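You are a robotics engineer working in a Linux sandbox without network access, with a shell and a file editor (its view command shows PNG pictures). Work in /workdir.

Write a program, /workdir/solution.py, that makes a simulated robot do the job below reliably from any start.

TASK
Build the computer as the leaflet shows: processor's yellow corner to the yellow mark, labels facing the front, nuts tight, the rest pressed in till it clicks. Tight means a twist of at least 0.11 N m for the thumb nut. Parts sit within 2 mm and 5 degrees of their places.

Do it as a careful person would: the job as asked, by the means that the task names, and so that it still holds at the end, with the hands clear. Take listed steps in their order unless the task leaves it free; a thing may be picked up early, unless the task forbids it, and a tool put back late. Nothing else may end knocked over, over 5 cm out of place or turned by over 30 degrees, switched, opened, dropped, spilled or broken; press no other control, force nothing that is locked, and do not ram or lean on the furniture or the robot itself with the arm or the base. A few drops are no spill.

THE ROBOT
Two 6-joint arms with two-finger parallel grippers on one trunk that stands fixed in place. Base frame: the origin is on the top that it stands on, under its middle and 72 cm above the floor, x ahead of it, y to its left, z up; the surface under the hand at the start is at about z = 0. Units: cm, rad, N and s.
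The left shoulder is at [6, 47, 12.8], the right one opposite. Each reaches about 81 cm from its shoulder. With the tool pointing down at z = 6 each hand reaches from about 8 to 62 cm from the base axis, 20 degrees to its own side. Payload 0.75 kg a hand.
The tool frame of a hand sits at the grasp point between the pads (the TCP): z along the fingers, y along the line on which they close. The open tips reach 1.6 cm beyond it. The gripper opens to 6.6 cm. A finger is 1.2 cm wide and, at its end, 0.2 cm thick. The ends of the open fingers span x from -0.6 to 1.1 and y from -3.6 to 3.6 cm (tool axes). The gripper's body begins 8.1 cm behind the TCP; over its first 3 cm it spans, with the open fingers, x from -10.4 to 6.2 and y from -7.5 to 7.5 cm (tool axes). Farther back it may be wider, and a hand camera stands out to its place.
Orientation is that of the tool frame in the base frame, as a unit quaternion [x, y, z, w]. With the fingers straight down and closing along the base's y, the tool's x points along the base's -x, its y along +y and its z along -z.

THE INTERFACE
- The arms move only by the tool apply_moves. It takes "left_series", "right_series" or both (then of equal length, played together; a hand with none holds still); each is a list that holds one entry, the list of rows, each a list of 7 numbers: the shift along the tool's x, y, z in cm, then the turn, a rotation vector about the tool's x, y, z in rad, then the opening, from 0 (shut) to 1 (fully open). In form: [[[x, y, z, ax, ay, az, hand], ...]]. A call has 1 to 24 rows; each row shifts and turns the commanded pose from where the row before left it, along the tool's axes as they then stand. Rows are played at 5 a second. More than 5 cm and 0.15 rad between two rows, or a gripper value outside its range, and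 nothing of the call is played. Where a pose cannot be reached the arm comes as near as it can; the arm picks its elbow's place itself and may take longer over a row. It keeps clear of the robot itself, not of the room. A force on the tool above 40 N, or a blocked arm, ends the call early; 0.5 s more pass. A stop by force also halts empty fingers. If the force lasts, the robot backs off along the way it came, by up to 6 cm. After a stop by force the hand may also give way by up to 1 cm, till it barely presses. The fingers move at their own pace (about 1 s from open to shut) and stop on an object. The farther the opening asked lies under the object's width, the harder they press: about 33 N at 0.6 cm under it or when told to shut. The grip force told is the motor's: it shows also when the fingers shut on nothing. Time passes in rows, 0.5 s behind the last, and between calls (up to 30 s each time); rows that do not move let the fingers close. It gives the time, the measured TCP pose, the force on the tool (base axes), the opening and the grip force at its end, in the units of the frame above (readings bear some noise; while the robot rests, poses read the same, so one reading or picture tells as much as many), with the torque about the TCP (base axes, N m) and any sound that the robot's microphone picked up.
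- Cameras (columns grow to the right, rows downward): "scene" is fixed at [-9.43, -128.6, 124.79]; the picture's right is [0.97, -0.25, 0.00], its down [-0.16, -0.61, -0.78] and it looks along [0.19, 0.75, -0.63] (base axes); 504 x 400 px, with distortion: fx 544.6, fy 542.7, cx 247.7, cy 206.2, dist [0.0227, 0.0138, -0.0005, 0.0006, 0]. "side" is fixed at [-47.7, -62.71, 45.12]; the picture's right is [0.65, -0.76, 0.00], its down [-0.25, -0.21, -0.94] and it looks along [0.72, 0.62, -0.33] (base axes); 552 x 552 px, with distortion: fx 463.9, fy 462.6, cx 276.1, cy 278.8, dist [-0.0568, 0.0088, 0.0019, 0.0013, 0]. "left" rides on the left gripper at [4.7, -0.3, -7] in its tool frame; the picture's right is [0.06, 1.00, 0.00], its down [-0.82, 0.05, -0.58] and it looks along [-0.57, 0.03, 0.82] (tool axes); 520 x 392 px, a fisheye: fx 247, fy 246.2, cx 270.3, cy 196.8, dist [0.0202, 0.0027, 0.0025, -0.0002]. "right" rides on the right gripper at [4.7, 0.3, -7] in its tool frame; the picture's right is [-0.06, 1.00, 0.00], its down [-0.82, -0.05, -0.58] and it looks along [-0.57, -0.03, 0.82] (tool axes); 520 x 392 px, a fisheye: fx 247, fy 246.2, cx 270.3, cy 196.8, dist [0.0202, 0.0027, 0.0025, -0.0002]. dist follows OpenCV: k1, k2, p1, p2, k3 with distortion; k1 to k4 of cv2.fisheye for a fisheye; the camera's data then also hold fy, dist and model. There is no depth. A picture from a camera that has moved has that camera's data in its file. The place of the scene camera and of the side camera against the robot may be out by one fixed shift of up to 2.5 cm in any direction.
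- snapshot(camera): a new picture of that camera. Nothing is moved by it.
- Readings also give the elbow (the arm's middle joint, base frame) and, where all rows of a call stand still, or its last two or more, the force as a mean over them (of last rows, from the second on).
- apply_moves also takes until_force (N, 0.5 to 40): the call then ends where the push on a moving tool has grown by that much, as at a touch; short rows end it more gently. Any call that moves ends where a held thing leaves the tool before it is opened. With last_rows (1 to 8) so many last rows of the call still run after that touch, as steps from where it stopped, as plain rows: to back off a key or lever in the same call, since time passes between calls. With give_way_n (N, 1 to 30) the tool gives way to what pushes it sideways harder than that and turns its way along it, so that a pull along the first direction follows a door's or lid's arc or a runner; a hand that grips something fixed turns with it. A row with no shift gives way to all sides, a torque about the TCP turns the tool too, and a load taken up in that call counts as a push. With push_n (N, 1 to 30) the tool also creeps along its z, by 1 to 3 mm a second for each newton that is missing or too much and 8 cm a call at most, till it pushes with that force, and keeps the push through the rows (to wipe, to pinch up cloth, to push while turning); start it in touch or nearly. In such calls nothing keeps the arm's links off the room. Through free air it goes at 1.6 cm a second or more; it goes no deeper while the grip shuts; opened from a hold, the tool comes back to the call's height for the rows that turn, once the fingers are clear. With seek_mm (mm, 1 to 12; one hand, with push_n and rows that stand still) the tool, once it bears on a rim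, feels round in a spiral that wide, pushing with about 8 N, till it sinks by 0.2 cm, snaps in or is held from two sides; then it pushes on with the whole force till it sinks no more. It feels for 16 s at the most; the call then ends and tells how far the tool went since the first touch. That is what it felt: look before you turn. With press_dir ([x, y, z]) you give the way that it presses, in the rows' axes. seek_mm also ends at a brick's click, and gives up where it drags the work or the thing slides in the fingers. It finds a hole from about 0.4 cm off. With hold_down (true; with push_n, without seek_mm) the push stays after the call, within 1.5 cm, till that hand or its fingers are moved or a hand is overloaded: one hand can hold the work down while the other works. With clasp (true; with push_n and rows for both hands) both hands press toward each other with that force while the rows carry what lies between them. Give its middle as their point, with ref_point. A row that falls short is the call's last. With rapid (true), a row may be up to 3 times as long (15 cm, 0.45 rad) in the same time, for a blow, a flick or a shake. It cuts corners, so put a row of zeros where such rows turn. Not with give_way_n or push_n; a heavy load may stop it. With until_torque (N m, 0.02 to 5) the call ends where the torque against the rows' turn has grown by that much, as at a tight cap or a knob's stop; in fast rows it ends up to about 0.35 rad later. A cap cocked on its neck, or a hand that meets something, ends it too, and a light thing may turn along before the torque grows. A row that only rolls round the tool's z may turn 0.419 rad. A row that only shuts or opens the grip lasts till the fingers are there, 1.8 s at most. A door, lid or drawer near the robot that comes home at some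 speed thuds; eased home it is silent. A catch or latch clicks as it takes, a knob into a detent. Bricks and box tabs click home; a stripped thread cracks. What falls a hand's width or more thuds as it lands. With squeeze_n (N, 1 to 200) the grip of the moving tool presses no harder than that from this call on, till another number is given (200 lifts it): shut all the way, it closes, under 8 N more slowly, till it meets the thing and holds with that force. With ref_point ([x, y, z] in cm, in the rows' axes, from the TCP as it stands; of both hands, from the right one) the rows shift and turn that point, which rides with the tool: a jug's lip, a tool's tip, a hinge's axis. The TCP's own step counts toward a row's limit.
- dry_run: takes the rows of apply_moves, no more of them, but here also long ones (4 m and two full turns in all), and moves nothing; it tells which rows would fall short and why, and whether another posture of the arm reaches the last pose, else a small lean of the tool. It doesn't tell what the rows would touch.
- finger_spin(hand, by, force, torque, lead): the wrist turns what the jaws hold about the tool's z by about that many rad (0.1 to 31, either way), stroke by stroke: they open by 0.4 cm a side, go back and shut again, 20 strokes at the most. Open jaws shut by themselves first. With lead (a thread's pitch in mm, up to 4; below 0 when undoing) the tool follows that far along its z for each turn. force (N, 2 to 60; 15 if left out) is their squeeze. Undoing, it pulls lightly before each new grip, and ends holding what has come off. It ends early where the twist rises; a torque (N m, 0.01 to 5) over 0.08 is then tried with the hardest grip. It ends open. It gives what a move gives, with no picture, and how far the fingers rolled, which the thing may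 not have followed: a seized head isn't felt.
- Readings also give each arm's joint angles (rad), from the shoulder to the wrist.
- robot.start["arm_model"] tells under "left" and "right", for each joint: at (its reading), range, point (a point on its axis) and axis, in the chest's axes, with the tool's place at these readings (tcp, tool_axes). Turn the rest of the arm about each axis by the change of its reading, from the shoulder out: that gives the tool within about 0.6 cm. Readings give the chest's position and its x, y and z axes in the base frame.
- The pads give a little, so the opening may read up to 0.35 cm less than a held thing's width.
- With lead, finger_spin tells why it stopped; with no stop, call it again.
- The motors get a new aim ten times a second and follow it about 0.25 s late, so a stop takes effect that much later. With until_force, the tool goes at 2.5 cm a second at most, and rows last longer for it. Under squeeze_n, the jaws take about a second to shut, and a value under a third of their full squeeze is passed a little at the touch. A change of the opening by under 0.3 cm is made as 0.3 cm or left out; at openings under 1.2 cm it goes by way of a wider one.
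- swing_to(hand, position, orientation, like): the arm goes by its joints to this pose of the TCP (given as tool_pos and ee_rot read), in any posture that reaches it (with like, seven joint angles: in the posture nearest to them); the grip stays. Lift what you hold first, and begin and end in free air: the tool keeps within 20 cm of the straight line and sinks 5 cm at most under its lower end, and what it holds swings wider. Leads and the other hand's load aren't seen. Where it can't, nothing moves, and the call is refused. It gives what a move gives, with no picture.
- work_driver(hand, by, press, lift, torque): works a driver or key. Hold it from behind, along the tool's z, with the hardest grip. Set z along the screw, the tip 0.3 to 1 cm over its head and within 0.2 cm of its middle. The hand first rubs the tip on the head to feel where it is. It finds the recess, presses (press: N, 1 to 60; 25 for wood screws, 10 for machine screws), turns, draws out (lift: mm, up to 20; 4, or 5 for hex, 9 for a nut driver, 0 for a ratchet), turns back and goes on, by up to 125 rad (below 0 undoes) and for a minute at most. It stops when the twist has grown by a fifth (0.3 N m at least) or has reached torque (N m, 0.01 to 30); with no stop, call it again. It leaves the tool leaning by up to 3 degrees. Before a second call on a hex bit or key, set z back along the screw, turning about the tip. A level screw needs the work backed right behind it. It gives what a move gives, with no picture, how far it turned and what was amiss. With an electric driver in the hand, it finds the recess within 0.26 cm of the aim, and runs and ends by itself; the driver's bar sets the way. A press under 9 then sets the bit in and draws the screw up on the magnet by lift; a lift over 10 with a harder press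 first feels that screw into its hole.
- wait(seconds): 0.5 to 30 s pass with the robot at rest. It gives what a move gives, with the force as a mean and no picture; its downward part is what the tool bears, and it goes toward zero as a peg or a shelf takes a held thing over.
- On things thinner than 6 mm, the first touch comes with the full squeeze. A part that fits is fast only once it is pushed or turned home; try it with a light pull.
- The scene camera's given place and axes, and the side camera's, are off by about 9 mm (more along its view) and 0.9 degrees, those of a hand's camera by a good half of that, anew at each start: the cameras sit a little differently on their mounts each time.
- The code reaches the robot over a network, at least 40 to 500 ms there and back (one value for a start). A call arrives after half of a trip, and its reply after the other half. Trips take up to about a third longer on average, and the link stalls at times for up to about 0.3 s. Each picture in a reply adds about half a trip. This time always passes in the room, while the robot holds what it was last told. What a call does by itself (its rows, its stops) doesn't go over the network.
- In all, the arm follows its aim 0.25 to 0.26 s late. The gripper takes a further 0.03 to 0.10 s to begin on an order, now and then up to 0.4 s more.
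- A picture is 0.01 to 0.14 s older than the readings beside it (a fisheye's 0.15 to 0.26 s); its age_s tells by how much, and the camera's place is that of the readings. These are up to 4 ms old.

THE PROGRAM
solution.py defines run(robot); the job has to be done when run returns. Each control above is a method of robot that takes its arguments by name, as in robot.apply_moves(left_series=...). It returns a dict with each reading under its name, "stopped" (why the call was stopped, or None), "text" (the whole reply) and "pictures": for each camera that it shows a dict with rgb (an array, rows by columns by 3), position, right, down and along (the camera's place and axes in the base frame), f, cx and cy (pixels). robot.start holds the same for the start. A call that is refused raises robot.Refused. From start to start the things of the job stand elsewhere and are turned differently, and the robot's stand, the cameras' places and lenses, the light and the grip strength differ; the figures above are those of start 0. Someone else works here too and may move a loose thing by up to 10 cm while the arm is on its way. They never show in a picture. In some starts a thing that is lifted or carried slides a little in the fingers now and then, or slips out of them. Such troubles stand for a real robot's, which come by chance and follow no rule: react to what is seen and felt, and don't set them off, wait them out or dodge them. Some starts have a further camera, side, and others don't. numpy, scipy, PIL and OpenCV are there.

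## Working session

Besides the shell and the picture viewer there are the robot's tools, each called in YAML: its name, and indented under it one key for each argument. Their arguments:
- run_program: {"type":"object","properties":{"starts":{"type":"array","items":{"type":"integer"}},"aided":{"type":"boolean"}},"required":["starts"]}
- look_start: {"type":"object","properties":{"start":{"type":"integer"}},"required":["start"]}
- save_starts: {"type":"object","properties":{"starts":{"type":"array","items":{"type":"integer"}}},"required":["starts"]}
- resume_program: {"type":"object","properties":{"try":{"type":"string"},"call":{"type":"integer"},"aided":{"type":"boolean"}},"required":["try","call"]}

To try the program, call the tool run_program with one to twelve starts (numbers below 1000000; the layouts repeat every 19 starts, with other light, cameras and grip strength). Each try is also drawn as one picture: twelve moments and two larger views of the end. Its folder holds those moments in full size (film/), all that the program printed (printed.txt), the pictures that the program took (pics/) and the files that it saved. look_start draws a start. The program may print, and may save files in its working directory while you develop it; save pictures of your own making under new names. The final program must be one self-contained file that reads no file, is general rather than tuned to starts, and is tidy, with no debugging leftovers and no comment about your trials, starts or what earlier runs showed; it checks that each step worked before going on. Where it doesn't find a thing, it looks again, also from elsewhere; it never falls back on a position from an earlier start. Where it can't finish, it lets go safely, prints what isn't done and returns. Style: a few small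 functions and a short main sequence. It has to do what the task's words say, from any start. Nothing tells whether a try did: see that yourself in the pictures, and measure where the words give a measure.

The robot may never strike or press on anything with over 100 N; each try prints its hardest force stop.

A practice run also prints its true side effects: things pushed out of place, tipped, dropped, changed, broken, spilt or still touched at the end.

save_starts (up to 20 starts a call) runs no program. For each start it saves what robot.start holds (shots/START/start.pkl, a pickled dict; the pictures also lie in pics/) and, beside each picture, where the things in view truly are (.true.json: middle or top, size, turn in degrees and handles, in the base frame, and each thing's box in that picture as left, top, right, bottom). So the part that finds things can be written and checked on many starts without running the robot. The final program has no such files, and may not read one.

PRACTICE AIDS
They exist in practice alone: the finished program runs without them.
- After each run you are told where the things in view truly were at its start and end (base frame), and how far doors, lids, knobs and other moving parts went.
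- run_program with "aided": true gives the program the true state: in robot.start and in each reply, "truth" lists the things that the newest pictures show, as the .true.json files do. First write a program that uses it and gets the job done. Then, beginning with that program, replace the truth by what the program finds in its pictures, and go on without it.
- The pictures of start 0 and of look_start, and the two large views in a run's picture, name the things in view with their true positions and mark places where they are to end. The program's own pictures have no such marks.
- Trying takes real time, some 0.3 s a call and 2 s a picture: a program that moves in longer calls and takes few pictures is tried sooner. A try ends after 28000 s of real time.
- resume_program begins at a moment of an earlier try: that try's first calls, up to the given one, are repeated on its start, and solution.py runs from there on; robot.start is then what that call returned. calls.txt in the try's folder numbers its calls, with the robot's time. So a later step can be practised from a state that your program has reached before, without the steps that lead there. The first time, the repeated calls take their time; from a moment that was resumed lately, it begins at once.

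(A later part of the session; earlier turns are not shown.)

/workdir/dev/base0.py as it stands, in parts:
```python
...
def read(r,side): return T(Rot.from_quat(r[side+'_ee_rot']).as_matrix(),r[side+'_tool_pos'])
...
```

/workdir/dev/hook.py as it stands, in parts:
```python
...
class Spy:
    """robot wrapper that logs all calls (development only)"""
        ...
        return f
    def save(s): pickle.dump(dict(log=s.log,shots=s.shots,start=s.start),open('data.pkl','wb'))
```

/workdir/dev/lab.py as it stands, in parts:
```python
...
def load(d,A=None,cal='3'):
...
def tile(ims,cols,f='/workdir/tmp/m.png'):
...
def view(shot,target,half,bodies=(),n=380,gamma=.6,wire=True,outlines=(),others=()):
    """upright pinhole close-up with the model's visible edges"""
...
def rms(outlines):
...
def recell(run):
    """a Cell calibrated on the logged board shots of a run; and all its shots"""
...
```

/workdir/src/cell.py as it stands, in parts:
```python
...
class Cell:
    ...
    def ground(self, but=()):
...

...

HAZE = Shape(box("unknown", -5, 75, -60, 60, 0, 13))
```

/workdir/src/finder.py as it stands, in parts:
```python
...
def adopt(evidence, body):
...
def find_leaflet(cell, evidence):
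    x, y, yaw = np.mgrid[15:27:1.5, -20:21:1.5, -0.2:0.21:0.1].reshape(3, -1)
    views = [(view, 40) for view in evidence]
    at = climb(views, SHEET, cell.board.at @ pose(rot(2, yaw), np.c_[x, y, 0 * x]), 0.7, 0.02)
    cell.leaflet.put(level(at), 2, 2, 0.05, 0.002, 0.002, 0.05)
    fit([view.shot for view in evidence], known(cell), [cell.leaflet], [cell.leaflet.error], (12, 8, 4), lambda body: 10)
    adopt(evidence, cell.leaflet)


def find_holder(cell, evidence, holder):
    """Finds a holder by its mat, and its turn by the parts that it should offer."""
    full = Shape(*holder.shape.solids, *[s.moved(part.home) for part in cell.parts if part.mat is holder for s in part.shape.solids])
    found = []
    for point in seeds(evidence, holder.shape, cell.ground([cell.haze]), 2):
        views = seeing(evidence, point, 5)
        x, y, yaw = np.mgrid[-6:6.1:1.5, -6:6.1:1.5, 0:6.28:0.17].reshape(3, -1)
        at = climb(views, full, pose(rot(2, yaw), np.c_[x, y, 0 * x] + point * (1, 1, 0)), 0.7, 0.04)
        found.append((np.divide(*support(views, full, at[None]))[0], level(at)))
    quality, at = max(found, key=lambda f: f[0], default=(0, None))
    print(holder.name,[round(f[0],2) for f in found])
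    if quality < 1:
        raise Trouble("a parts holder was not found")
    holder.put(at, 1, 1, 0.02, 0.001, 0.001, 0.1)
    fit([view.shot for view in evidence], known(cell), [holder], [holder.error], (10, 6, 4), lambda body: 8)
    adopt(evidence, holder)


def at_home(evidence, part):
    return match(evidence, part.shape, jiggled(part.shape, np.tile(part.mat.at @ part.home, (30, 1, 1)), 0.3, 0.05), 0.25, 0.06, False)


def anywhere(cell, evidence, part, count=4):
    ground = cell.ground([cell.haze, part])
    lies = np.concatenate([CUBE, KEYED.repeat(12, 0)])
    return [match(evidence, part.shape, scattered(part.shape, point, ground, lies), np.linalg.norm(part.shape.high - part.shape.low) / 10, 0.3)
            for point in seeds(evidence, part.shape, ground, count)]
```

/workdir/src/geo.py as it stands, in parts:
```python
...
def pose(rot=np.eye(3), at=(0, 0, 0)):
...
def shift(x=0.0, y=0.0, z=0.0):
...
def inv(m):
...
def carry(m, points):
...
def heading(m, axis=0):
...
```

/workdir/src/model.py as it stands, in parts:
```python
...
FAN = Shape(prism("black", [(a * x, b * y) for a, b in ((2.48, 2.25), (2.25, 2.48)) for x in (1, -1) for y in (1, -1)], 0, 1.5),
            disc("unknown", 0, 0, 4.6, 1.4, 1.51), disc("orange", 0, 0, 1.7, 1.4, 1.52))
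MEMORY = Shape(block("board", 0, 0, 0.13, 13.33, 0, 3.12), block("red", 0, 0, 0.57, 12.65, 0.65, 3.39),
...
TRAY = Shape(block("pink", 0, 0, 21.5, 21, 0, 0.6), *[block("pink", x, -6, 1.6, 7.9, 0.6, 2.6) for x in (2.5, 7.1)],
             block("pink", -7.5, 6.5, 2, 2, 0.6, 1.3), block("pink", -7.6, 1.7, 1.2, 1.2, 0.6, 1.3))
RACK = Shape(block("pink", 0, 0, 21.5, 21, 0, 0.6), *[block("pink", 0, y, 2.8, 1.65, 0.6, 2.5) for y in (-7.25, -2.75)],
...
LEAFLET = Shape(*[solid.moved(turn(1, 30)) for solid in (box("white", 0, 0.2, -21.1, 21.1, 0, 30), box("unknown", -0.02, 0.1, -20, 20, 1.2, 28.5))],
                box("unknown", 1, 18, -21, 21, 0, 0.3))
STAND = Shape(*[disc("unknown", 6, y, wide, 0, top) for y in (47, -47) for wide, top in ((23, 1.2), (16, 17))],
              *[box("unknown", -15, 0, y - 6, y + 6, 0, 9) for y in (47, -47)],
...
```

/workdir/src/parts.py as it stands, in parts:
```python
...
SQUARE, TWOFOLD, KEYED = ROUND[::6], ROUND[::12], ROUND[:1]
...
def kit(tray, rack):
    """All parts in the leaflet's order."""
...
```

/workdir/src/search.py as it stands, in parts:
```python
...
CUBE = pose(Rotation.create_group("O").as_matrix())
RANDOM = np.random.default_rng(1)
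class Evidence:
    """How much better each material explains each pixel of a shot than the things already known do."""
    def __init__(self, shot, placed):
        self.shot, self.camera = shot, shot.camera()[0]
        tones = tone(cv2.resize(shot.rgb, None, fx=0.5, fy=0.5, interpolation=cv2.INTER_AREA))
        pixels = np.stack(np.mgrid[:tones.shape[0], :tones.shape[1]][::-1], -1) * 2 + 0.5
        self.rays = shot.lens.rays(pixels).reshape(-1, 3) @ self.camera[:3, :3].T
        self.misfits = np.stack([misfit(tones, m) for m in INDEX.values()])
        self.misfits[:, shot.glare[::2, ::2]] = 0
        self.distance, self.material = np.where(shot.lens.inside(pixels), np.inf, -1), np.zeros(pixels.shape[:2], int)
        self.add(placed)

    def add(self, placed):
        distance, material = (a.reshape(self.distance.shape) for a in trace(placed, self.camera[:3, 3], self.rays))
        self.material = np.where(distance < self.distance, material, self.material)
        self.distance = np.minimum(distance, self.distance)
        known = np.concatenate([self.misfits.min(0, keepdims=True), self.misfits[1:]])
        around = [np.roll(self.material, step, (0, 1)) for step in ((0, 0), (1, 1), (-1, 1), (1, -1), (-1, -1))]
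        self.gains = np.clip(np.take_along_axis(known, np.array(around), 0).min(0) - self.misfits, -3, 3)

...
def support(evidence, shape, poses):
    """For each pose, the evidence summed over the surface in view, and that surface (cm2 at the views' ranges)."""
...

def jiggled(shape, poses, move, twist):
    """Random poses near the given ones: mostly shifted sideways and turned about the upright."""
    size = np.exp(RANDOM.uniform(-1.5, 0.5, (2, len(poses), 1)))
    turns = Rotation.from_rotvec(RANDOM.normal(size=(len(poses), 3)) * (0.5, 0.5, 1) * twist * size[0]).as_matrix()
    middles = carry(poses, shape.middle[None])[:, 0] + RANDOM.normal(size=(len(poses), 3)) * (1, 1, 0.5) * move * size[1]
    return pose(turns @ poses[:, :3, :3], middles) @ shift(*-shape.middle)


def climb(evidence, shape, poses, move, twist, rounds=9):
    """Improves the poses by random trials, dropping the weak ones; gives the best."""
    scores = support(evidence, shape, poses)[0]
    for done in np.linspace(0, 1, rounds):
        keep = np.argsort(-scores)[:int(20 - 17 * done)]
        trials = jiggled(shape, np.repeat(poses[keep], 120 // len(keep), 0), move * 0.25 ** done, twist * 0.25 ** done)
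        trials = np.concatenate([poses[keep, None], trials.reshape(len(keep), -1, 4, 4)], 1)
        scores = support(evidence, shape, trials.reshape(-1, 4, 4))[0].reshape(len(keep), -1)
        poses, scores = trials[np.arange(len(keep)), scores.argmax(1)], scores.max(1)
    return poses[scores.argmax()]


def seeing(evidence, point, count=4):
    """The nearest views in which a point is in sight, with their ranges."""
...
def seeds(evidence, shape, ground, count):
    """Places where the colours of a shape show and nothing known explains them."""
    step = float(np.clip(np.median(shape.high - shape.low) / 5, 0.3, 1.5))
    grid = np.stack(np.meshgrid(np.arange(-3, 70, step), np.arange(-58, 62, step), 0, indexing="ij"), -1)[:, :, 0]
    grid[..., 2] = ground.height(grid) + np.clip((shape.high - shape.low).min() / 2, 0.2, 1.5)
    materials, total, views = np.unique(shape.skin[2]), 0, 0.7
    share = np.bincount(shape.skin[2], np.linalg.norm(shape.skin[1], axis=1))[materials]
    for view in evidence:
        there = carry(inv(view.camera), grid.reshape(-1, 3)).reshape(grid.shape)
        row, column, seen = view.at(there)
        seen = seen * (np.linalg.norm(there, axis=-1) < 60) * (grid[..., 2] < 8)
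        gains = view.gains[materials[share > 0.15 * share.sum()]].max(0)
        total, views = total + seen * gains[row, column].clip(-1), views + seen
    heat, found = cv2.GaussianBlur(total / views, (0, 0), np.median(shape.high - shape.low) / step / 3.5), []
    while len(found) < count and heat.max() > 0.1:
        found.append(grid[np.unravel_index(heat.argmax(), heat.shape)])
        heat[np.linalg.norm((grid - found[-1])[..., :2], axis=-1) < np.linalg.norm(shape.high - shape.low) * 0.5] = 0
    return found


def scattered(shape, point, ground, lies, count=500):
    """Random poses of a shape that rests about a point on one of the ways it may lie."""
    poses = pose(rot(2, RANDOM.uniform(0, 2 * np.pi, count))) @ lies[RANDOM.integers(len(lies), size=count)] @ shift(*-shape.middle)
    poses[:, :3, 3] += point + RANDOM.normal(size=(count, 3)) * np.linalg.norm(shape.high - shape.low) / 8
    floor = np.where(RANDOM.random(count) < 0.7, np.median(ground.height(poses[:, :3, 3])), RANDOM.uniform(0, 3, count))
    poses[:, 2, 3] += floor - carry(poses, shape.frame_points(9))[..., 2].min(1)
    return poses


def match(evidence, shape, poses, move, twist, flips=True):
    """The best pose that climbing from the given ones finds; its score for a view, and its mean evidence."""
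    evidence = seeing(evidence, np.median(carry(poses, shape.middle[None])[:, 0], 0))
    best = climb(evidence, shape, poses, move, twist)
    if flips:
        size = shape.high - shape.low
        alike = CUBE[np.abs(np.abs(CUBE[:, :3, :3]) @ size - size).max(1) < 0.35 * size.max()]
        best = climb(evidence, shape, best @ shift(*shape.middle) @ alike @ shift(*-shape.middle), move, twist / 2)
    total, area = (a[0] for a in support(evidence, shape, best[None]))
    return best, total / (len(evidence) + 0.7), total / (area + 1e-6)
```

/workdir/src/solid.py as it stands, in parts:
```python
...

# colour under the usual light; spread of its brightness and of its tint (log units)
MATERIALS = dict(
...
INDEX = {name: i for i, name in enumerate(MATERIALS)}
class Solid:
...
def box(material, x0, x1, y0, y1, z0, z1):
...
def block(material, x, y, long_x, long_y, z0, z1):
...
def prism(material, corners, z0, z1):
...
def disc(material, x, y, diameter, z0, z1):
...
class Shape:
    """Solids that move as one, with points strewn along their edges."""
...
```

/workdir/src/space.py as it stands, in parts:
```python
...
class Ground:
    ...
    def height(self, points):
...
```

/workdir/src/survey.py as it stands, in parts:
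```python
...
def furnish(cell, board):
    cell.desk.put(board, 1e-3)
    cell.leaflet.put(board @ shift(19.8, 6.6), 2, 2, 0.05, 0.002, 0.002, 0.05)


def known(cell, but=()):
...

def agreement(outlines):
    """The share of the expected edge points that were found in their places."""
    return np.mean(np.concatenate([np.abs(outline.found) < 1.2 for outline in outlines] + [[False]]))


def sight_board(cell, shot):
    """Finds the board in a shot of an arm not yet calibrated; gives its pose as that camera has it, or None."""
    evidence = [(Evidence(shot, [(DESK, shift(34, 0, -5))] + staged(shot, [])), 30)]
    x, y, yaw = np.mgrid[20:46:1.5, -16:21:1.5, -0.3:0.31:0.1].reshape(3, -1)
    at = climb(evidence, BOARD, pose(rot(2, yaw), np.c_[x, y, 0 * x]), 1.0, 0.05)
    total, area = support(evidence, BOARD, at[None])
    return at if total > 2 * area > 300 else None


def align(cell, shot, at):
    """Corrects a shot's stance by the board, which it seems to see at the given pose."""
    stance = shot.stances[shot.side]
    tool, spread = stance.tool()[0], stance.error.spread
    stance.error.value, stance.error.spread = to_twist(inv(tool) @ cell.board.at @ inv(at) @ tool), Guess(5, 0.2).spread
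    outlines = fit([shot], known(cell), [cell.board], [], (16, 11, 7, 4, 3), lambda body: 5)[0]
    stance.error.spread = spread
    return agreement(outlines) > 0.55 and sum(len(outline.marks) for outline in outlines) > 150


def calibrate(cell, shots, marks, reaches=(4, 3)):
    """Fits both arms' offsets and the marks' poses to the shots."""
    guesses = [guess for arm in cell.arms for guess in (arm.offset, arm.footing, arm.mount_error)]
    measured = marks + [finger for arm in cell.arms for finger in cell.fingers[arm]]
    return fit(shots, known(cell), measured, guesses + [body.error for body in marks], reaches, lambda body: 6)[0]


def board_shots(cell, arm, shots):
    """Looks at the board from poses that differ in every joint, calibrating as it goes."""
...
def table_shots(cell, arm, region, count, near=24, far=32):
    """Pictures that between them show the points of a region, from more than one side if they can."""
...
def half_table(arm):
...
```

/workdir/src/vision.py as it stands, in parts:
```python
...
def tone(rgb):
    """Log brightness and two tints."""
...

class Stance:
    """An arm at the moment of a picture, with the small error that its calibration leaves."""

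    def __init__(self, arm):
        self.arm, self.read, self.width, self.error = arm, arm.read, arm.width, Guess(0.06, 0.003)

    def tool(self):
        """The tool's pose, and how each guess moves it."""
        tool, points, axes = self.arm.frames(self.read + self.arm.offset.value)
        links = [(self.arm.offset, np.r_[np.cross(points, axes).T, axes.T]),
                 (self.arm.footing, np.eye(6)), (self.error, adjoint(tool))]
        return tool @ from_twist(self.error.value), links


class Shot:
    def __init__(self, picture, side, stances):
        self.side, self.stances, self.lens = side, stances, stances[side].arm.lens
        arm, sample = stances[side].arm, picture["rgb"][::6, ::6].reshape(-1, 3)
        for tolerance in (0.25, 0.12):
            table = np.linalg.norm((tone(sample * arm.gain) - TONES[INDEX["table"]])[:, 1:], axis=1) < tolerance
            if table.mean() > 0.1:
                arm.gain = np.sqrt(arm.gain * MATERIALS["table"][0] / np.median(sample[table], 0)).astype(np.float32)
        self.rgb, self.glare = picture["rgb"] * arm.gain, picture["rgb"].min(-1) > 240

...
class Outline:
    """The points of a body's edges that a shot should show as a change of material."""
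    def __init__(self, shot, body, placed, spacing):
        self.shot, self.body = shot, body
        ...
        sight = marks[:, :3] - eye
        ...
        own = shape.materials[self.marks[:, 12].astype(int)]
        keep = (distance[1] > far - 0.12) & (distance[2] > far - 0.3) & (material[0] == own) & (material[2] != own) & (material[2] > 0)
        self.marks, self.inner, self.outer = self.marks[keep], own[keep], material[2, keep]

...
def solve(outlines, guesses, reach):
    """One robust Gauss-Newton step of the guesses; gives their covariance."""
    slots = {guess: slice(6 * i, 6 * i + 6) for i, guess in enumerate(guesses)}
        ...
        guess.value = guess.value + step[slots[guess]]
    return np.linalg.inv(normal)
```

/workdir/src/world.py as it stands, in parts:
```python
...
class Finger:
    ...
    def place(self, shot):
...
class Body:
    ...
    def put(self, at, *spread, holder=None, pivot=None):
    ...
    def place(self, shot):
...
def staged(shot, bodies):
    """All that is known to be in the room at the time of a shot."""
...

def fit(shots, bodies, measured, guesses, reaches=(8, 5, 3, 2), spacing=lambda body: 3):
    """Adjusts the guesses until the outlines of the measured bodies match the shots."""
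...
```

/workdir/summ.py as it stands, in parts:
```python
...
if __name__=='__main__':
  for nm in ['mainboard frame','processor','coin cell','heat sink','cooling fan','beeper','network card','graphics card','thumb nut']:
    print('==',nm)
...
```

```bash
cd /workdir && python - <<'E'
s=open('src/solid.py').read()
a=s.index("# colour under");b=s.index("INDEX =")
s=s[:a]+'''# the looks of each material: its colour in the usual light, and the spread of its brightness and of its tint (log units)
MATERIALS = dict(
    unknown=[(110, 105, 100, 0.9, 0.35)], table=[(165, 126, 68, 0.15, 0.035), (115, 86, 46, 0.3, 0.05)],
    pink=[(178, 125, 132, 0.2, 0.035), (105, 71, 74, 0.3, 0.035)], board=[(46, 90, 56, 0.25, 0.09)], green=[(50, 108, 60, 0.3, 0.09)],
    black=[(38, 35, 31, 0.33, 0.05), (49, 35, 36, 0.22, 0.06), (70, 71, 69, 0.33, 0.035)], grey=[(160, 158, 150, 0.33, 0.035)],
    metal=[(97, 95, 90, 0.45, 0.04), (100, 88, 76, 0.55, 0.13)], white=[(226, 220, 203, 0.2, 0.035), (150, 142, 128, 0.4, 0.04)],
    red=[(108, 22, 19, 0.3, 0.14)], blue=[(52, 78, 125, 0.35, 0.15)], orange=[(175, 95, 45, 0.33, 0.1)],
    blades=[(150, 78, 35, 0.4, 0.11), (30, 24, 20, 0.35, 0.09)], gold=[(147, 112, 38, 0.28, 0.08)], yellow=[(225, 185, 43, 0.2, 0.12)])
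'''+s[b:]
open('src/solid.py','w').write(s)
s=open('src/vision.py').read()
a=s.index("TONES =");b=s.index("class Stance")
s=s[:a]+'''LOOKS = np.float32([np.resize(looks, (3, 5)) for looks in MATERIALS.values()])
TONES, SPREADS = tone(LOOKS[..., :3]), LOOKS[..., [3, 4, 4]]
WIDTHS = np.log(SPREADS / SPREADS[0]).sum(-1) + np.log(np.float32([[len(looks)] for looks in MATERIALS.values()]))


def misfit(tones, material):
    """How unlikely the tones are for a material (negative log likelihood)."""
    off = (((tones[..., None, :] - TONES[material]) / SPREADS[material]) ** 2).sum(-1)
    return (3 * np.log1p(off / 5) + WIDTHS[material]).min(-1)


'''+s[b:]
s=s.replace('TONES[INDEX["table"]])','TONES[INDEX["table"], 0])').replace('MATERIALS["table"][0] /','LOOKS[INDEX["table"], 0, :3] /')
open('src/vision.py','w').write(s)
s=open('src/model.py').read()
s=s.replace('disc("unknown", 0, 0, 4.6, 1.4, 1.51)','disc("blades", 0, 0, 4.6, 1.4, 1.51)')
s=s.replace('box("unknown", 1, 18, -21, 21, 0, 0.3))','prism("unknown", [(1.5, -22), (1.5, 22), (20, -22), (20, 22)], 0, 2))')
s=s.replace('block("pink", -7.5, 6.5, 2, 2, 0.6, 1.3), block','*[disc("metal", -1.5, y, 0.4, 0.6, 1.2) for y in (8.5, 5, 1.5, -2)],\n             block("pink", -7.5, 6.5, 2, 2, 0.6, 1.3), block')
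open('src/model.py','w').write(s)
s=open('src/search.py').read()
s=s.replace('''def climb(evidence, shape, poses, move, twist, rounds=9):''','''def rested(shape, poses, ground):
    """The poses lowered or raised till they rest on the ground: mostly on the table or a mat, else on anything."""
    points = carry(poses, shape.hull_points)
    floor = np.minimum(ground.height(points), np.where(RANDOM.random((len(poses), 1)) < 0.7, 0.6, 9))
    return pose(at=np.outer((floor - points[..., 2]).max(1), Z)) @ poses


def climb(evidence, shape, poses, move, twist, ground=None, rounds=9):''')
s=s.replace('''        trials = np.concatenate([poses[keep, None]''','''        trials = rested(shape, trials, ground) if ground else trials
        trials = np.concatenate([poses[keep, None]''')
a=s.index("    floor = np.where(RANDOM.random(count)");b=s.index("def match")
s=s[:a]+"    return rested(shape, poses, ground)\n\n\n"+s[b:]
s=s.replace("def match(evidence, shape, poses, move, twist, flips=True):","def match(evidence, shape, poses, move, twist, ground=None):").replace("best = climb(evidence, shape, poses, move, twist)\n    if flips:","best = climb(evidence, shape, poses, move, twist, ground)\n    if ground:")
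s=s.replace("best = climb(evidence, shape, best @ shift(*shape.middle) @ alike @ shift(*-shape.middle), move, twist / 2)","best = climb(evidence, shape, rested(shape, best @ shift(*shape.middle) @ alike @ shift(*-shape.middle), ground), move, twist / 2, ground)")
open('src/search.py','w').write(s)
s=open('src/finder.py').read()
s=s.replace("0.25, 0.06, False)","0.25, 0.06)").replace("/ 10, 0.3)\n","/ 10, 0.3, ground)\n").replace("    print(holder.name,[round(f[0],2) for f in found])\n","")
open('src/finder.py','w').write(s)
E
cat > dev/t1.py <<'E'
from lab import *
from finder import *
run=sys.argv[1]
cell,S,used,D=recell(run);cell.parts=kit(cell.tray,cell.rack);cell.bodies+=cell.parts;cell.leaflet.base=None;t=time.time()
T=[s for s in S if s.tag=='table'];ev=[Evidence(s,staged(s,known(cell))) for s in T]
find_leaflet(cell,ev);print((inv(cell.board.at)@cell.leaflet.at)[:3,3].round(1),round(heading(cell.leaflet.at)),time.time()-t)
for h in(cell.tray,cell.rack): find_holder(cell,ev,h)
print(rms(calibrate(cell,used+T,[cell.board,cell.tray,cell.rack])))
ev=[Evidence(s,staged(s,known(cell))) for s in T]
def show(p,f,*a): print(p.name,carry(f[0],p.shape.middle).round(1),round(heading(f[0])),'up',f[0][:3,2].round(1),round(f[1],1),round(float(f[2]),2),round(time.time()-t),*a)
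def check(p,at):
    p.put(at,.3,.05);o=fit([v.shot for v,_ in seeing(ev,carry(at,p.shape.middle),5)],known(cell),[p],[p.error],(5,3))[0];return round(agreement(o),2),sum(len(x.marks) for x in o)
for p in sorted(cell.parts,key=lambda p:-np.prod(p.shape.high-p.shape.low)):
    if p.mat:
        f=at_home(ev,p);c=check(p,f[0]);show(p,f,c)
        if f[2]>1 and c[0]>.55: adopt(ev,p)
        else: p.base=None
for p in sorted(cell.parts,key=lambda p:-np.prod(p.shape.high-p.shape.low)):
    if p.base is None:
        F=sorted(anywhere(cell,ev,p),key=lambda f:-f[1])
        for f in F[:2][::-1]: show(p,f,check(p,f[0]))
        if F: adopt(ev,p)
E
cd dev; python t1.py runs/010_start11;python t1.py runs/010_start14
```

```text
[16.   2.6  0. ] -2 4.078052759170532
n 9694 found 0.92 mad 0.18
graphics card [36.4 42.1  4.2] -25 up [-0.  0.  1.] 72.1 1.98 12 (np.float64(0.72), 555)
network card [32.1 38.9  3.2] -28 up [0. 0. 1.] 10.2 1.2 12 (np.float64(0.12), 164)
drive [ 35.6 -31.5   5.9] -1 up [0. 0. 1.] 25.0 1.95 13 (np.float64(0.81), 348)
drive [ 31.  -31.5   5.6] -3 up [-0.  0.  1.] 39.5 1.83 13 (np.float64(0.95), 318)
memory stick [29.8 28.8  2.3] 64 up [-0.  0.  1.] 35.0 1.83 13 (np.float64(0.9), 365)
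memory stick [31.7 32.9  2.5] 63 up [-0. -0.  1.] 34.0 1.92 13 (np.float64(0.89), 376)
thumb nut [ 27.1 -27.4   2.6] 5 up [-0.  0.  1.] 3.3 0.96 13 (np.float64(0.8), 85)
thumb nut [ 27.1 -23.8   2.7] -4 up [ 0.1 -0.1  1. ] 1.8 0.54 14 (np.float64(0.81), 68)
thumb nut [ 27.2 -20.4   2.6] -11 up [ 0.1 -0.1  1. ] 2.7 0.73 14 (np.float64(0.8), 79)
thumb nut [ 27.7 -16.2   2.3] -5 up [-0.1 -0.1  1. ] 3.2 1.16 14 (np.float64(0.36), 55)
processor [ 21.4 -18.7   1.6] 76 up [0. 0. 1.] 27.1 2.47 14 (np.float64(0.86), 270)
coin cell [ 21.  -23.6   1.5] 9 up [-0.1  0.   1. ] 6.1 2.41 14 (np.float64(0.91), 81)
heat sink [31.4 38.8  6.2] -174 up [ 0.1 -1.   0. ] 51.9 1.46 15 (np.float64(0.12), 452)
heat sink [ 43.6 -27.2   1.9] 26 up [0.  0.1 1. ] 153.2 2.67 15 (np.float64(0.51), 1063)
network card [30.9 40.   2.9] -4 up [-0.   0.5  0.9] 49.7 2.62 17 (np.float64(0.92), 242)
network card [30.9 40.1  2.9] -4 up [-0.1  0.6  0.8] 60.5 2.6 17 (np.float64(0.92), 240)
fan [ 27.8 -16.3   3.1] 21 up [0.6 0.8 0. ] -4.1 -0.43 17 (np.float64(0.29), 94)
fan [10.3  5.1  0.9] 71 up [-0. -0.  1.] 26.5 1.48 17 (np.float64(0.8), 214)
thumb nut [ 26.8 -19.9   2.6] 89 up [ 0.3 -0.2  0.9] 3.9 1.15 18 (np.float64(0.8), 65)
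thumb nut [ 27.5 -15.9   1.7] -93 up [-0.8  0.5 -0.1] 8.0 2.02 19 (np.float64(0.78), 63)
thumb nut [ 26.6 -23.5   2.6] -48 up [ 0.4 -0.3  0.9] 3.0 1.07 20 (np.float64(0.7), 60)
thumb nut [ 26.7 -20.    2.6] 161 up [ 0.3 -0.3  0.9] 3.9 1.18 20 (np.float64(0.79), 69)
thumb nut [33.5 41.1  2.6] -129 up [-0.3  0.1  1. ] 2.7 1.1 22 (np.float64(0.0), 16)
thumb nut [ 26.6 -23.5   2.6] -124 up [ 0.3 -0.2  0.9] 2.9 1.03 22 (np.float64(0.79), 62)
thumb nut [33.1 41.4  2.6] -108 up [-0.   0.1  1. ] 2.6 1.13 23 (np.float64(0.0), 14)
thumb nut [ 26.7 -27.5   2.6] -104 up [0.2 0.  1. ] 3.2 0.99 23 (np.float64(0.73), 89)
beeper [33.3 41.4  5.6] -177 up [-1.  -0.1 -0.2] 2.3 1.32 24 (np.float64(0.0), 26)
beeper [33.2 41.4  5.3] 74 up [-1.   0.3 -0.1] 2.4 1.45 25 (np.float64(0.24), 28)
[15.1  8.8  0.1] -5 4.052190065383911
n 9440 found 0.91 mad 0.22
graphics card [25.2 45.2  4.3] 22 up [-0.1 -0.   1. ] 52.0 1.26 12 (np.float64(0.75), 281)
network card [27.5 40.7  3.9] 21 up [-0. -0.  1.] 16.8 1.36 12 (np.float64(0.7), 170)
drive [ 39.4 -31.6   5.6] 9 up [0. 0. 1.] 29.1 2.6 12 (np.float64(0.74), 271)
drive [ 34.9 -32.6   5.3] 6 up [-0.  0.  1.] 26.0 1.71 13 (np.float64(0.89), 251)
memory stick [31.6 31.8  2.2] 116 up [ 0. -0.  1.] 18.7 1.69 13 (np.float64(0.86), 225)
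memory stick [29.7 35.9  2.2] 116 up [ 0.1 -0.1  1. ] 17.7 1.53 13 (np.float64(0.84), 198)
thumb nut [ 30.1 -29.2   2.7] 11 up [0.1 0.1 1. ] 4.1 1.24 13 (np.float64(0.84), 94)
thumb nut [ 29.5 -25.6   2.8] 7 up [0.1 0.  1. ] 3.9 1.13 14 (np.float64(0.8), 97)
thumb nut [ 28.7 -22.    2.6] 4 up [ 0.1 -0.1  1. ] 3.8 1.21 14 (np.float64(0.91), 87)
thumb nut [ 29.1 -17.5   2.7] 9 up [-0.1 -0.   1. ] 3.3 0.98 14 (np.float64(0.28), 108)
processor [ 23.  -21.7   1.5] 89 up [-0.  0.  1.] 22.7 2.27 14 (np.float64(0.82), 253)
coin cell [ 23.6 -26.4   1.6] 9 up [-0.  0.  1.] 5.4 2.18 14 (np.float64(0.89), 72)
heat sink [ 25.7 -35.    4.3] 98 up [ 0.2  0.9 -0.4] 12.1 0.39 15 (np.float64(0.19), 625)
heat sink [ 53.2 -38.2   2. ] 135 up [0.1 0.  1. ] 111.2 2.51 16 (np.float64(0.62), 597)
fan [ 25.5 -36.4   1.8] 60 up [ 0.1 -0.2  1. ] 52.8 2.47 16 (np.float64(0.79), 429)
fan [ 25.5 -36.4   1.6] 62 up [ 0.1 -0.   1. ] 56.7 2.35 17 (np.float64(0.79), 436)
thumb nut [ 28.4 -17.    1.6] 32 up [ 0.9 -0.4 -0.1] 8.5 2.18 18 (np.float64(0.86), 114)
thumb nut [ 28.4 -17.    1.5] -109 up [ 0.9 -0.4 -0. ] 9.3 2.19 18 (np.float64(0.88), 126)
beeper [28.9 42.5  1.4] 46 up [0.8 0.1 0.6] 1.5 2.19 19 (np.float64(0.64), 10)
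beeper [29.  42.7  1.4] 171 up [-0.5 -0.6  0.6] 2.7 2.53 19 (np.float64(0.62), 7)
```

```bash
cd /workdir && python - <<'E'
s=open('src/vision.py').read()
s=s.replace('''& (material[0] == own) & (material[2] != own) & (material[2] > 0)''','''& (material[0] == own) & CONTRAST[own, material[2]]''')
s=s.replace('''class Stance:''','''CONTRAST = ~np.eye(len(INDEX), dtype=bool) & (np.arange(len(INDEX)) > 0)
for one, two in (("black", "metal"), ("black", "blades"), ("grey", "metal"), ("orange", "blades"), ("board", "green")):
    CONTRAST[INDEX[one], INDEX[two]] = CONTRAST[INDEX[two], INDEX[one]] = False


class Stance:''')
open('src/vision.py','w').write(s)
s=open('dev/t1.py').read()
s=s.replace("if f[2]>1 and c[0]>.55","if f[2]>.3 and c[0]>.55").replace(";show(p,f,c)","").replace("F=sorted(anywhere(cell,ev,p),","F=sorted(anywhere(cell,ev,p,12 if p.name=='beeper' else 4),").replace("F[:2][::-1]","F[:12 if p.name=='beeper' else 1][::-1]").replace("round(agreement(o),2)","round(float(agreement(o)),2)")
s+='''
p=np.array(eval(sys.argv[2]));tile([view(v.shot,p,5,cell.bodies,260) for v,_ in seeing(ev,p,5)],5,'/workdir/tmp/m%s.png'%run[-2:])
'''
open('dev/t1.py','w').write(s)
E
cd dev; python t1.py runs/010_start11 17.3,-42,.6 | cut -c1-90;python t1.py runs/010_start14 16.3,-2.4,.6| cut -c1-90; python -c "
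import cv2,numpy as np
from lab import tile
tile([cv2.imread('/workdir/tmp/m%d.png'%i)[...,::-1] for i in(11,14)],1)"
```

```text
[16.   2.6  0. ] -2 4.309924840927124
n 9525 found 0.93 mad 0.18
heat sink [ 43.6 -27.3   2.1] 26 up [-0.   0.1  1. ] 153.1 2.65 17 (0.84, 478)
network card [30.9 40.1  2.9] -1 up [-0.2  0.6  0.8] 61.0 2.6 18 (0.93, 238)
fan [10.3  4.9  0.8] 72 up [ 0. -0.  1.] 26.4 1.46 18 (0.94, 141)
thumb nut [ 27.4 -15.9   1.8] 124 up [-0.8  0.6 -0.2] 8.0 2.0 20 (0.87, 74)
beeper [ 22.9 -19.5   1.2] -170 up [0. 1. 0.] -0.1 -0.1 22 (0.64, 35)
beeper [ 35.2 -29.5   1.2] 104 up [ 0.  -0.1 -1. ] 0.1 1.09 23 (0.0, 1)
beeper [41.  39.9  1.4] -92 up [ 0.8  0.  -0.5] 0.2 0.58 23 (0.0, 5)
beeper [27.8 39.4  1.2] 84 up [ 1.  -0.1 -0. ] 0.3 1.18 23 (0.0, 2)
beeper [34.6 39.1  1.4] 159 up [-0.1  0.4 -0.9] 0.3 0.53 23 (0.1, 19)
beeper [33.9 41.3  6. ] 75 up [ 0.9 -0.2 -0.3] 1.2 0.64 23 (0.29, 23)
beeper [33.6 41.3  5.9] 8 up [ 0.9  0.1 -0.5] 1.7 0.9 23 (0.39, 32)
beeper [33.2 41.4  5.8] 10 up [-0.9 -0.2 -0.3] 2.3 1.31 23 (0.13, 38)
beeper [33.2 41.4  5.3] -15 up [-0.9  0.3 -0.4] 2.4 1.37 23 (0.15, 33)
beeper [33.2 41.4  5.3] -17 up [-0.8  0.2 -0.5] 2.4 1.37 23 (0.16, 30)
beeper [33.5 41.3  5.6] 84 up [-0.9  0.1 -0.4] 2.5 1.39 23 (0.3, 26)
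[15.1  8.8  0.1] -5 3.936337471008301
n 9288 found 0.92 mad 0.22
heat sink [ 52.9 -37.5   2.8] -48 up [0.2 0.2 1. ] 111.7 2.39 15 (0.44, 361)
fan [ 25.6 -36.4   1.5] 149 up [0. 0. 1.] 57.2 2.36 16 (0.9, 262)
thumb nut [ 28.4 -16.9   1.5] -111 up [ 0.9 -0.5 -0. ] 9.3 2.16 17 (0.92, 119)
beeper [ -1.3 -29.    0.8] 144 up [-0.6 -0.8 -0.3] -1.6 -1.27 20 (0.05, 21)
beeper [ -2.3 -22.1   0.8] -38 up [-0.6 -0.7 -0.3] -1.1 -1.1 21 (0.12, 15)
beeper [ 39.5 -31.4   1.2] -176 up [-0. -0. -1.] 0.0 0.0 21 (0.0, 0)
beeper [20.4 43.7  1.2] 3 up [ 0.  0. -1.] 0.0 0.0 21 (0.0, 0)
beeper [22.2 47.2  1.4] 9 up [ 0.5 -0.2  0.8] 0.1 1.62 21 (0.0, 1)
beeper [27.2 40.9  1.2] -71 up [-0.9 -0.4 -0. ] 0.2 2.03 21 (0.0, 0)
beeper [24.9 48.5  1.3] -37 up [-0.9 -0.3 -0.2] 0.3 1.88 21 (0.0, 2)
beeper [27.2 41.   1.3] -89 up [-0.1 -0.2  1. ] 0.5 1.84 21 (0.0, 0)
beeper [16.  -2.3  0.7] 128 up [ 1.   0.  -0.2] 0.5 0.4 21 (0.78, 44)
beeper [28.8 42.6  1.4] -78 up [0.9 0.2 0.4] 1.1 2.34 21 (0.57, 6)
beeper [28.9 42.6  1.4] -82 up [0.9 0.  0.5] 1.6 2.53 21 (0.5, 7)
beeper [28.9 42.7  1.4] -133 up [ 0.6  0.5 -0.7] 2.8 2.67 21 (0.57, 13)
```

View /workdir/tmp/m.png

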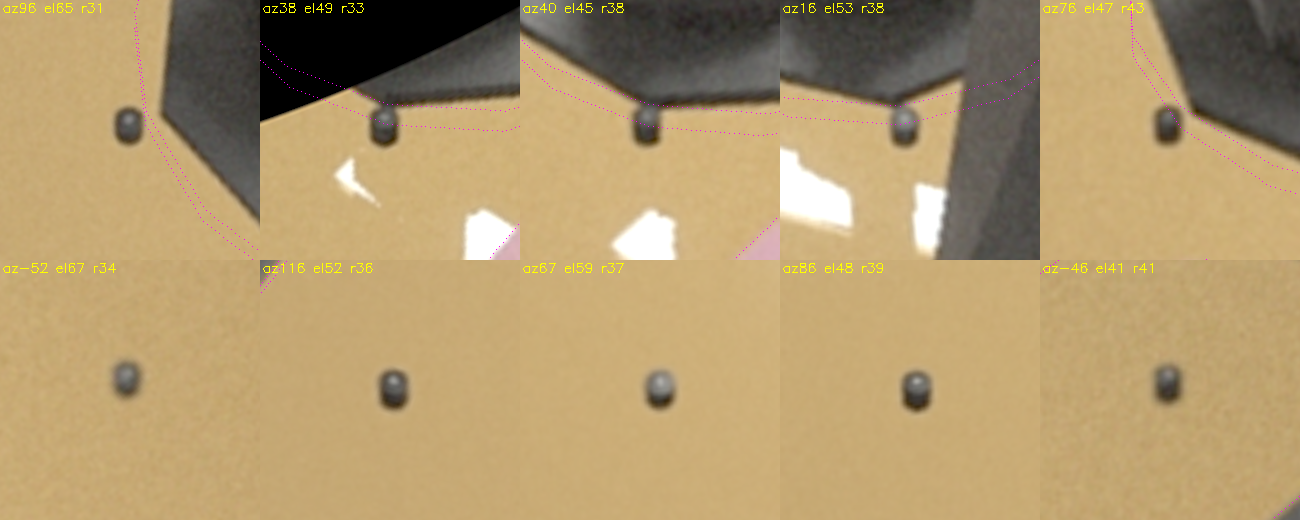

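```bash
cd /workdir && python - <<'E'
s=open('src/world.py').read()
a=s.index("def fit(")
s=s[:a]+'''def stance_errors(shots):
    return [stance.error for shot in shots for stance in shot.stances.values()]


def fit(shots, bodies, measured, guesses, reaches=(8, 5, 3, 2), spacing=lambda body: 3):
    """Adjusts the guesses until the outlines of the measured bodies match the shots; gives these outlines."""
    for reach in reaches:
        outlines = []
        for shot in shots:
            placed = staged(shot, bodies)
            outlines += [Outline(shot, body, placed, spacing(body)) for body in measured]
        outlines = [outline for outline in outlines if len(outline.marks)]
        for _ in range(2):
            solve(outlines, list(dict.fromkeys(guesses)), reach)
    return outlines


def hits(outlines, body=None):
    """For each expected edge point, whether it was found in its place."""
    return np.concatenate([np.abs(outline.found) < 1.2 for outline in outlines if body in (None, outline.body)] + [[False]])
'''
open('src/world.py','w').write(s)
s=open('src/vision.py').read()
s=s.replace("    return np.linalg.inv(normal)\n","").replace("of the guesses; gives their covariance.","of the guesses.")
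s=s.replace('''

def misfit(''','''WIDTHS[INDEX["table"], 1] += 2


def misfit(''')
open('src/vision.py','w').write(s)
s=open('src/survey.py').read()
a=s.index("def agreement");b=s.index("def sight_board")
s=s[:a]+s[b:]
s=s.replace('''    outlines = fit([shot], known(cell), [cell.board], [], (16, 11, 7, 4, 3), lambda body: 5)[0]''','''    found = hits(fit([shot], known(cell), [cell.board], [stance.error], (16, 11, 7, 4, 3), lambda body: 5))''')
s=s.replace("return agreement(outlines) > 0.55 and sum(len(outline.marks) for outline in outlines) > 150","return found.mean() > 0.55 and len(found) > 150")
s=s.replace("guesses + [body.error for body in marks], reaches, lambda body: 6)[0]","guesses + [body.error for body in marks] + stance_errors(shots), reaches, lambda body: 6)")
s=s.replace('''    cell.leaflet.put(board @ shift(19.8, 6.6), 2, 2, 0.05, 0.002, 0.002, 0.05)\n''','')
open('src/survey.py','w').write(s)
s=open('src/search.py').read()
s=s.replace("def jiggled(shape, poses, move, twist):","def jiggled(shape, poses, move, twist):").replace("RANDOM.normal(size=(len(poses), 3)) * (0.5, 0.5, 1) * twist * size[0]","RANDOM.normal(size=(len(poses), 3)) * twist * size[0]")
s=s.replace('"""Random poses near the given ones: mostly shifted sideways and turned about the upright."""','"""Random poses near the given ones; twist is a spread of angles, or one for each base axis."""')
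s=s.replace("move * 0.25 ** done, twist * 0.25 ** done)","move * 0.25 ** done, np.multiply(twist, 0.25 ** done))").replace("move, twist / 2, ground)","move, np.divide(twist, 2), ground)")
s=s.replace('''    heat, found = cv2.GaussianBlur(total / views, (0, 0), np.median(shape.high - shape.low) / step / 3.5), []
''','''    inner, outer = (cv2.GaussianBlur(total / views, (0, 0), np.median(shape.high - shape.low) / step * wide) for wide in (0.28, 0.9))
    heat, found = (inner - 0.7 * outer) * np.where(ground.height(grid) < 0.7, 1, 0.5) * (inner > -0.3), []
''').replace("heat.max() > 0.1","heat.max() > 0.05")
a=s.index('''    """The best pose that climbing''')
s=s[:a]+'''    """The best pose that climbing from the given ones finds, and its score for a view."""
    evidence = seeing(evidence, np.median(carry(poses, shape.middle[None])[:, 0], 0))
    best = climb(evidence, shape, poses, move, twist, ground)
    if ground:
        size = shape.high - shape.low
        alike = CUBE[np.abs(np.abs(CUBE[:, :3, :3]) @ size - size).max(1) < 0.35 * size.max()]
        best = climb(evidence, shape, rested(shape, best @ shift(*shape.middle) @ alike @ shift(*-shape.middle), ground), move, np.divide(twist, 2), ground)
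    return best, support(evidence, shape, best[None])[0][0] / (len(evidence) + 0.7)
'''
open('src/search.py','w').write(s)
s=open('src/model.py').read()
s=s.replace('''STAND = Shape(*[disc("unknown", 6, y, wide, 0, top) for y in (47, -47) for wide, top in ((23, 1.2), (16, 17))],''','''STAND = Shape(*[prism("black", [(6 + 11.2 * np.cos(a), y + 11.2 * np.sin(a)) for a in np.radians(np.arange(22.5, 360, 45))], 0, 0.6) for y in (47, -47)],
              *[disc("unknown", 6, y, 16, 0, 17) for y in (47, -47)],''')
open('src/model.py','w').write(s)
s=open('src/cell.py').read()
s=s.replace('HAZE = Shape(box("unknown", -5, 75, -60, 60, 0, 13))','''HAZE = Shape(box("unknown", -5, 75, -60, 60, 0, 13), Solid("unknown", [(x, y, z) for x, z in ((42, 0), (58, 28), (75, 28), (75, 0)) for y in (-32, 42)]))''')
open('src/cell.py','w').write(s)
s=open('src/finder.py').read()
a=s.index("def at_home")
s=s[:a]+'''def judge(cell, evidence, part, at, score):
    """Fits a part's edges from a guessed pose; gives how convincing that is (above 0 if at all), and the pose."""
    middle = carry(at, part.shape.middle)
    part.put(at, 0.5, 0.1, pivot=middle)
    views = seeing(evidence, middle, 5)
    found = hits(fit([view.shot for view, _ in views], known(cell), [part], [part.error], (7, 4, 3)))
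    at, part.base = part.at, None
    score = min(score, support(views, part.shape, at[None])[0][0])
    return (found.sum() - 0.55 * len(found) - 4) * np.sqrt(score) if score > 0 else -1, at


def find_near(cell, evidence, part, at):
    poses = jiggled(part.shape, np.tile(at, (30, 1, 1)), 0.3, 0.05)
    return judge(cell, evidence, part, *match(evidence, part.shape, poses, 0.25, 0.05))


def find_anywhere(cell, evidence, part):
    """Tries the likeliest places, with the part flat on one of its sides and also leaning."""
    ground, size = cell.ground([cell.haze, part]), np.linalg.norm(part.shape.high - part.shape.low)
    lies = np.concatenate([CUBE, KEYED.repeat(12, 0)])
    found = [match(evidence, part.shape, scattered(part.shape, point, ground, lies), size / 10, (tilt, tilt, 0.3), ground)
             for point in seeds(evidence, part.shape, ground, 4 if size > 4 else 9) for tilt in (0, 0.2)]
    return max((judge(cell, evidence, part, *f) for f in found if f[1] > 0), key=lambda f: f[0], default=(-1, None))


def find_parts(cell, evidence, parts):
    """Looks for the parts on their holders and then anywhere, large ones first; gives those not found."""
    parts = sorted(parts, key=lambda part: -np.prod(part.shape.high - part.shape.low))
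    for at_home in (True, False):
        for part in parts:
            if part.base is None and (part.mat or not at_home):
                merit, at = find_near(cell, evidence, part, part.mat.at @ part.home) if at_home else find_anywhere(cell, evidence, part)
                if merit > 0:
                    part.put(at, 0.3, 0.05)
                    adopt(evidence, part)
    return [part for part in parts if part.base is None]


def survey(cell):
    """Calibrates both arms and finds everything on the table."""
    cell.haze.put(np.eye(4), 1)
    furnish(cell, shift(29, 1))
    near, wide = [], []
    for arm in cell.arms[::-1]:
        board_shots(cell, arm, near)
        wide += table_shots(cell, arm, half_table(arm), 7)
    study(cell, near, wide)


def study(cell, near, wide):
    evidence = [Evidence(shot, staged(shot, known(cell))) for shot in wide]
    find_leaflet(cell, evidence)
    for holder in (cell.tray, cell.rack):
        find_holder(cell, evidence, holder)
    calibrate(cell, near + wide, [cell.board, cell.tray, cell.rack])
    cell.haze.base = None
    return find_parts(cell, [Evidence(shot, staged(shot, known(cell))) for shot in wide], cell.parts)
'''
s=s.replace("0.7, 0.02)","0.7, (0.005, 0.005, 0.03))").replace("0.7, 0.04)","0.7, (0.005, 0.005, 0.06))")
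open('src/finder.py','w').write(s)
E
cat > dev/t1.py <<'E'
from lab import *
from finder import *
import json,glob
def compare(cell,truth,bad=.55):
    """parts whose found middle is far from any true one"""
    off=None;out=[]
    for p in cell.parts:
        c=[np.array(t['middle']) for t in truth if p.name.split()[-1] in t['name'].replace('heat sink','sink').split() and p.name.split()[0][:3] in t['name']]
        if p.base is None: out.append(p.name+' MISSING');continue
        d=min([np.linalg.norm(carry(p.at,p.shape.middle)-x+shift_) for x in c] or [-1])
        if abs(d)>bad or p.at[2,2]<.99: out.append(f"{p.name} d{d:.1f} up{p.at[:3,2].round(1)}")
    return out
for run in sys.argv[1:]:
    cell,S,used,D=recell(run);cell.parts=kit(cell.tray,cell.rack);cell.bodies+=cell.parts;t=time.time()
    study(cell,used,[s for s in S if s.tag=='table'])
    tr={}
    for s in S:
        for x in s.truth or []: tr[x['name'],tuple(np.round(x['middle']))]=x
    shift_=np.r_[[x['middle'] for x in tr.values() if 'mainboard' in x['name']][0][:2]-cell.board.at[:2,3],0]
    print(run,round(time.time()-t),compare(cell,tr.values()))
E
cd dev; python - <<'E'
from lab import *
D=pickle.load(open('/workdir/runs/010_start11/data.pkl','rb'));print(D['shots'][0]['truth'][0])
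E
python t1.py runs/010_start11 runs/010_start14
```

```text
{'name': 'processor', 'centre': [21.2, -18.5, 1.5], 'size': [3.8, 3.8, 0.4], 'yaw': -11.0, 'tilt': 0, 'foot_top_z': [1.3, 1.7]}Traceback (most recent call last):
  File "/workdir/dev/t1.py", line 18, in <module>
    for x in s.truth or []: tr[x['name'],tuple(np.round(x['middle']))]=x
                                                        ~^^^^^^^^^^
KeyError: 'middle'
```

```bash
cd /workdir/dev; sed -i "s/\['middle'\]/['centre']/g" t1.py; python t1.py runs/010_start11 runs/010_start14
cat > /workdir/solution.py <<'E'
import sys; sys.path.insert(0,'/workdir/dev')
from hook import *
from finder import *
def run(robot):
    r=Spy(robot);cell=Cell(r);t=time.time()
    try:
        cell.haze.put(np.eye(4),1);furnish(cell,shift(29,1));shots=[]
        for arm in cell.arms[::-1]:
            r.tag='board';board_shots(cell,arm,shots)
            r.tag='table';table_shots(cell,arm,half_table(arm),7)
    finally: r.save()
E
```

```text
runs/010_start11 30 ['beeper MISSING', 'thumb nut d0.3 up[ 0.1 -0.1  1. ]', 'thumb nut d0.4 up[ 0.2 -0.1  1. ]', 'thumb nut d0.1 up[-0.9  0.5 -0. ]', 'network card d0.2 up[0.  0.5 0.8]']
runs/010_start14 25 ['beeper d0.3 up[-1.   0.   0.2]', 'thumb nut d0.1 up[ 0.2 -0.1  1. ]', 'thumb nut d0.3 up[ 0.2 -0.1  1. ]', 'thumb nut d0.1 up[ 0.9 -0.5 -0. ]']
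```

```bash
cd /workdir/dev; cat > t3.py <<'E'
from lab import *
from finder import *
cell,S,used,D=recell('runs/010_start11');cell.parts=kit(cell.tray,cell.rack);cell.bodies+=cell.parts
T=[s for s in S if s.tag=='table'];study(cell,used,T)
ev=[Evidence(s,staged(s,known(cell))) for s in T];p=cell.parts[0];g=cell.ground()
print(np.round(seeds(ev,BEEPER,g,14),1).tolist())
pt=np.array([17.5,-42.1,.6]);f=match(ev,BEEPER,scattered(BEEPER,pt,g,KEYED),.2,(0,0,.3),g);print(f[0][:3,3],f[1],judge(cell,ev,p,*f)[0])
ims=[]
for v,_ in seeing(ev,pt,5):
    r,c,_=v.at(carry(inv(v.camera),pt));ims.append(cv2.resize(np.repeat((v.gains[INDEX['black'],max(r-12,0):r+13,max(c-12,0):c+13,None]*40+128).astype(np.uint8),3,2),(260,260),interpolation=0))
tile([view(v.shot,pt,5,cell.bodies,260) for v,_ in seeing(ev,pt,5)]+ims,5)
E
python t3.py
```

```text
[[17.4, -42.4, 0.6], [33.3, 41.0, 1.2], [32.4, 41.6, 1.2], [42.6, 39.2, 1.2], [23.1, -19.6, 1.2], [-1.5, -14.2, 0.6], [27.3, 40.1, 1.2], [35.1, 40.4, 1.2], [17.1, 14.9, 0.6], [29.1, 38.0, 1.2], [34.2, 41.6, 1.2], [34.5, 38.0, 1.2], [33.3, 42.2, 1.2], [17.7, 24.2, 0.6]]
[ 17.09295576 -42.42766492   0.        ] 0.17032710125597778 -1
```

View /workdir/tmp/m.png

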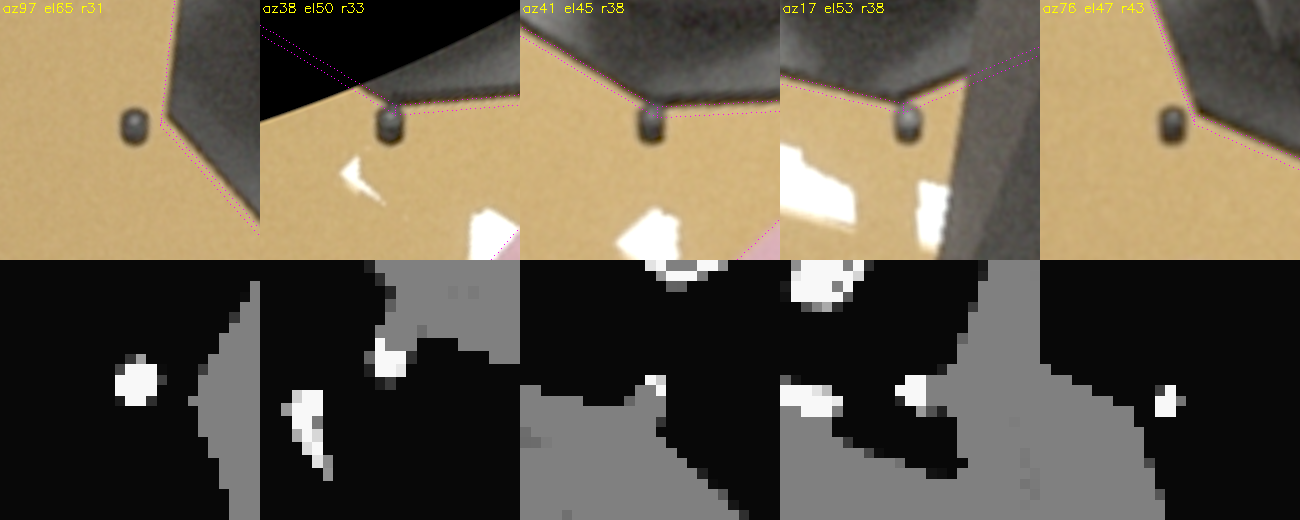

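```bash
cd /workdir && python - <<'E'
s=open('src/search.py').read()
s=s.replace('''        self.misfits[:, shot.glare[::2, ::2]] = 0
''','''        self.misfits = np.minimum(self.misfits, self.misfits[0] + 0.5) * ~shot.glare[::2, ::2]
''').replace("- self.misfits, -3, 3)","- self.misfits, -1.7, 3)")
open('src/search.py','w').write(s)
s=open('src/finder.py').read()
s=s.replace("    score = min(score, support(views, part.shape, at[None])[0][0])\n","")
open('src/finder.py','w').write(s)
E
cd dev; python t1.py runs/010_start11 runs/010_start14
```

```text
runs/010_start11 26 ['beeper d0.1 up[-0.2 -0.9  0.5]', 'thumb nut d0.4 up[ 0.1 -0.1  1. ]', 'thumb nut d0.0 up[-0.9  0.5  0. ]', 'network card d0.2 up[0.  0.5 0.8]']
runs/010_start14 22 ['beeper d0.3 up[ 0.9  0.3 -0. ]', 'thumb nut d0.1 up[ 0.2 -0.1  1. ]', 'thumb nut d0.2 up[ 0.2 -0.1  1. ]', 'thumb nut d0.1 up[ 0.9 -0.4 -0.1]']
```

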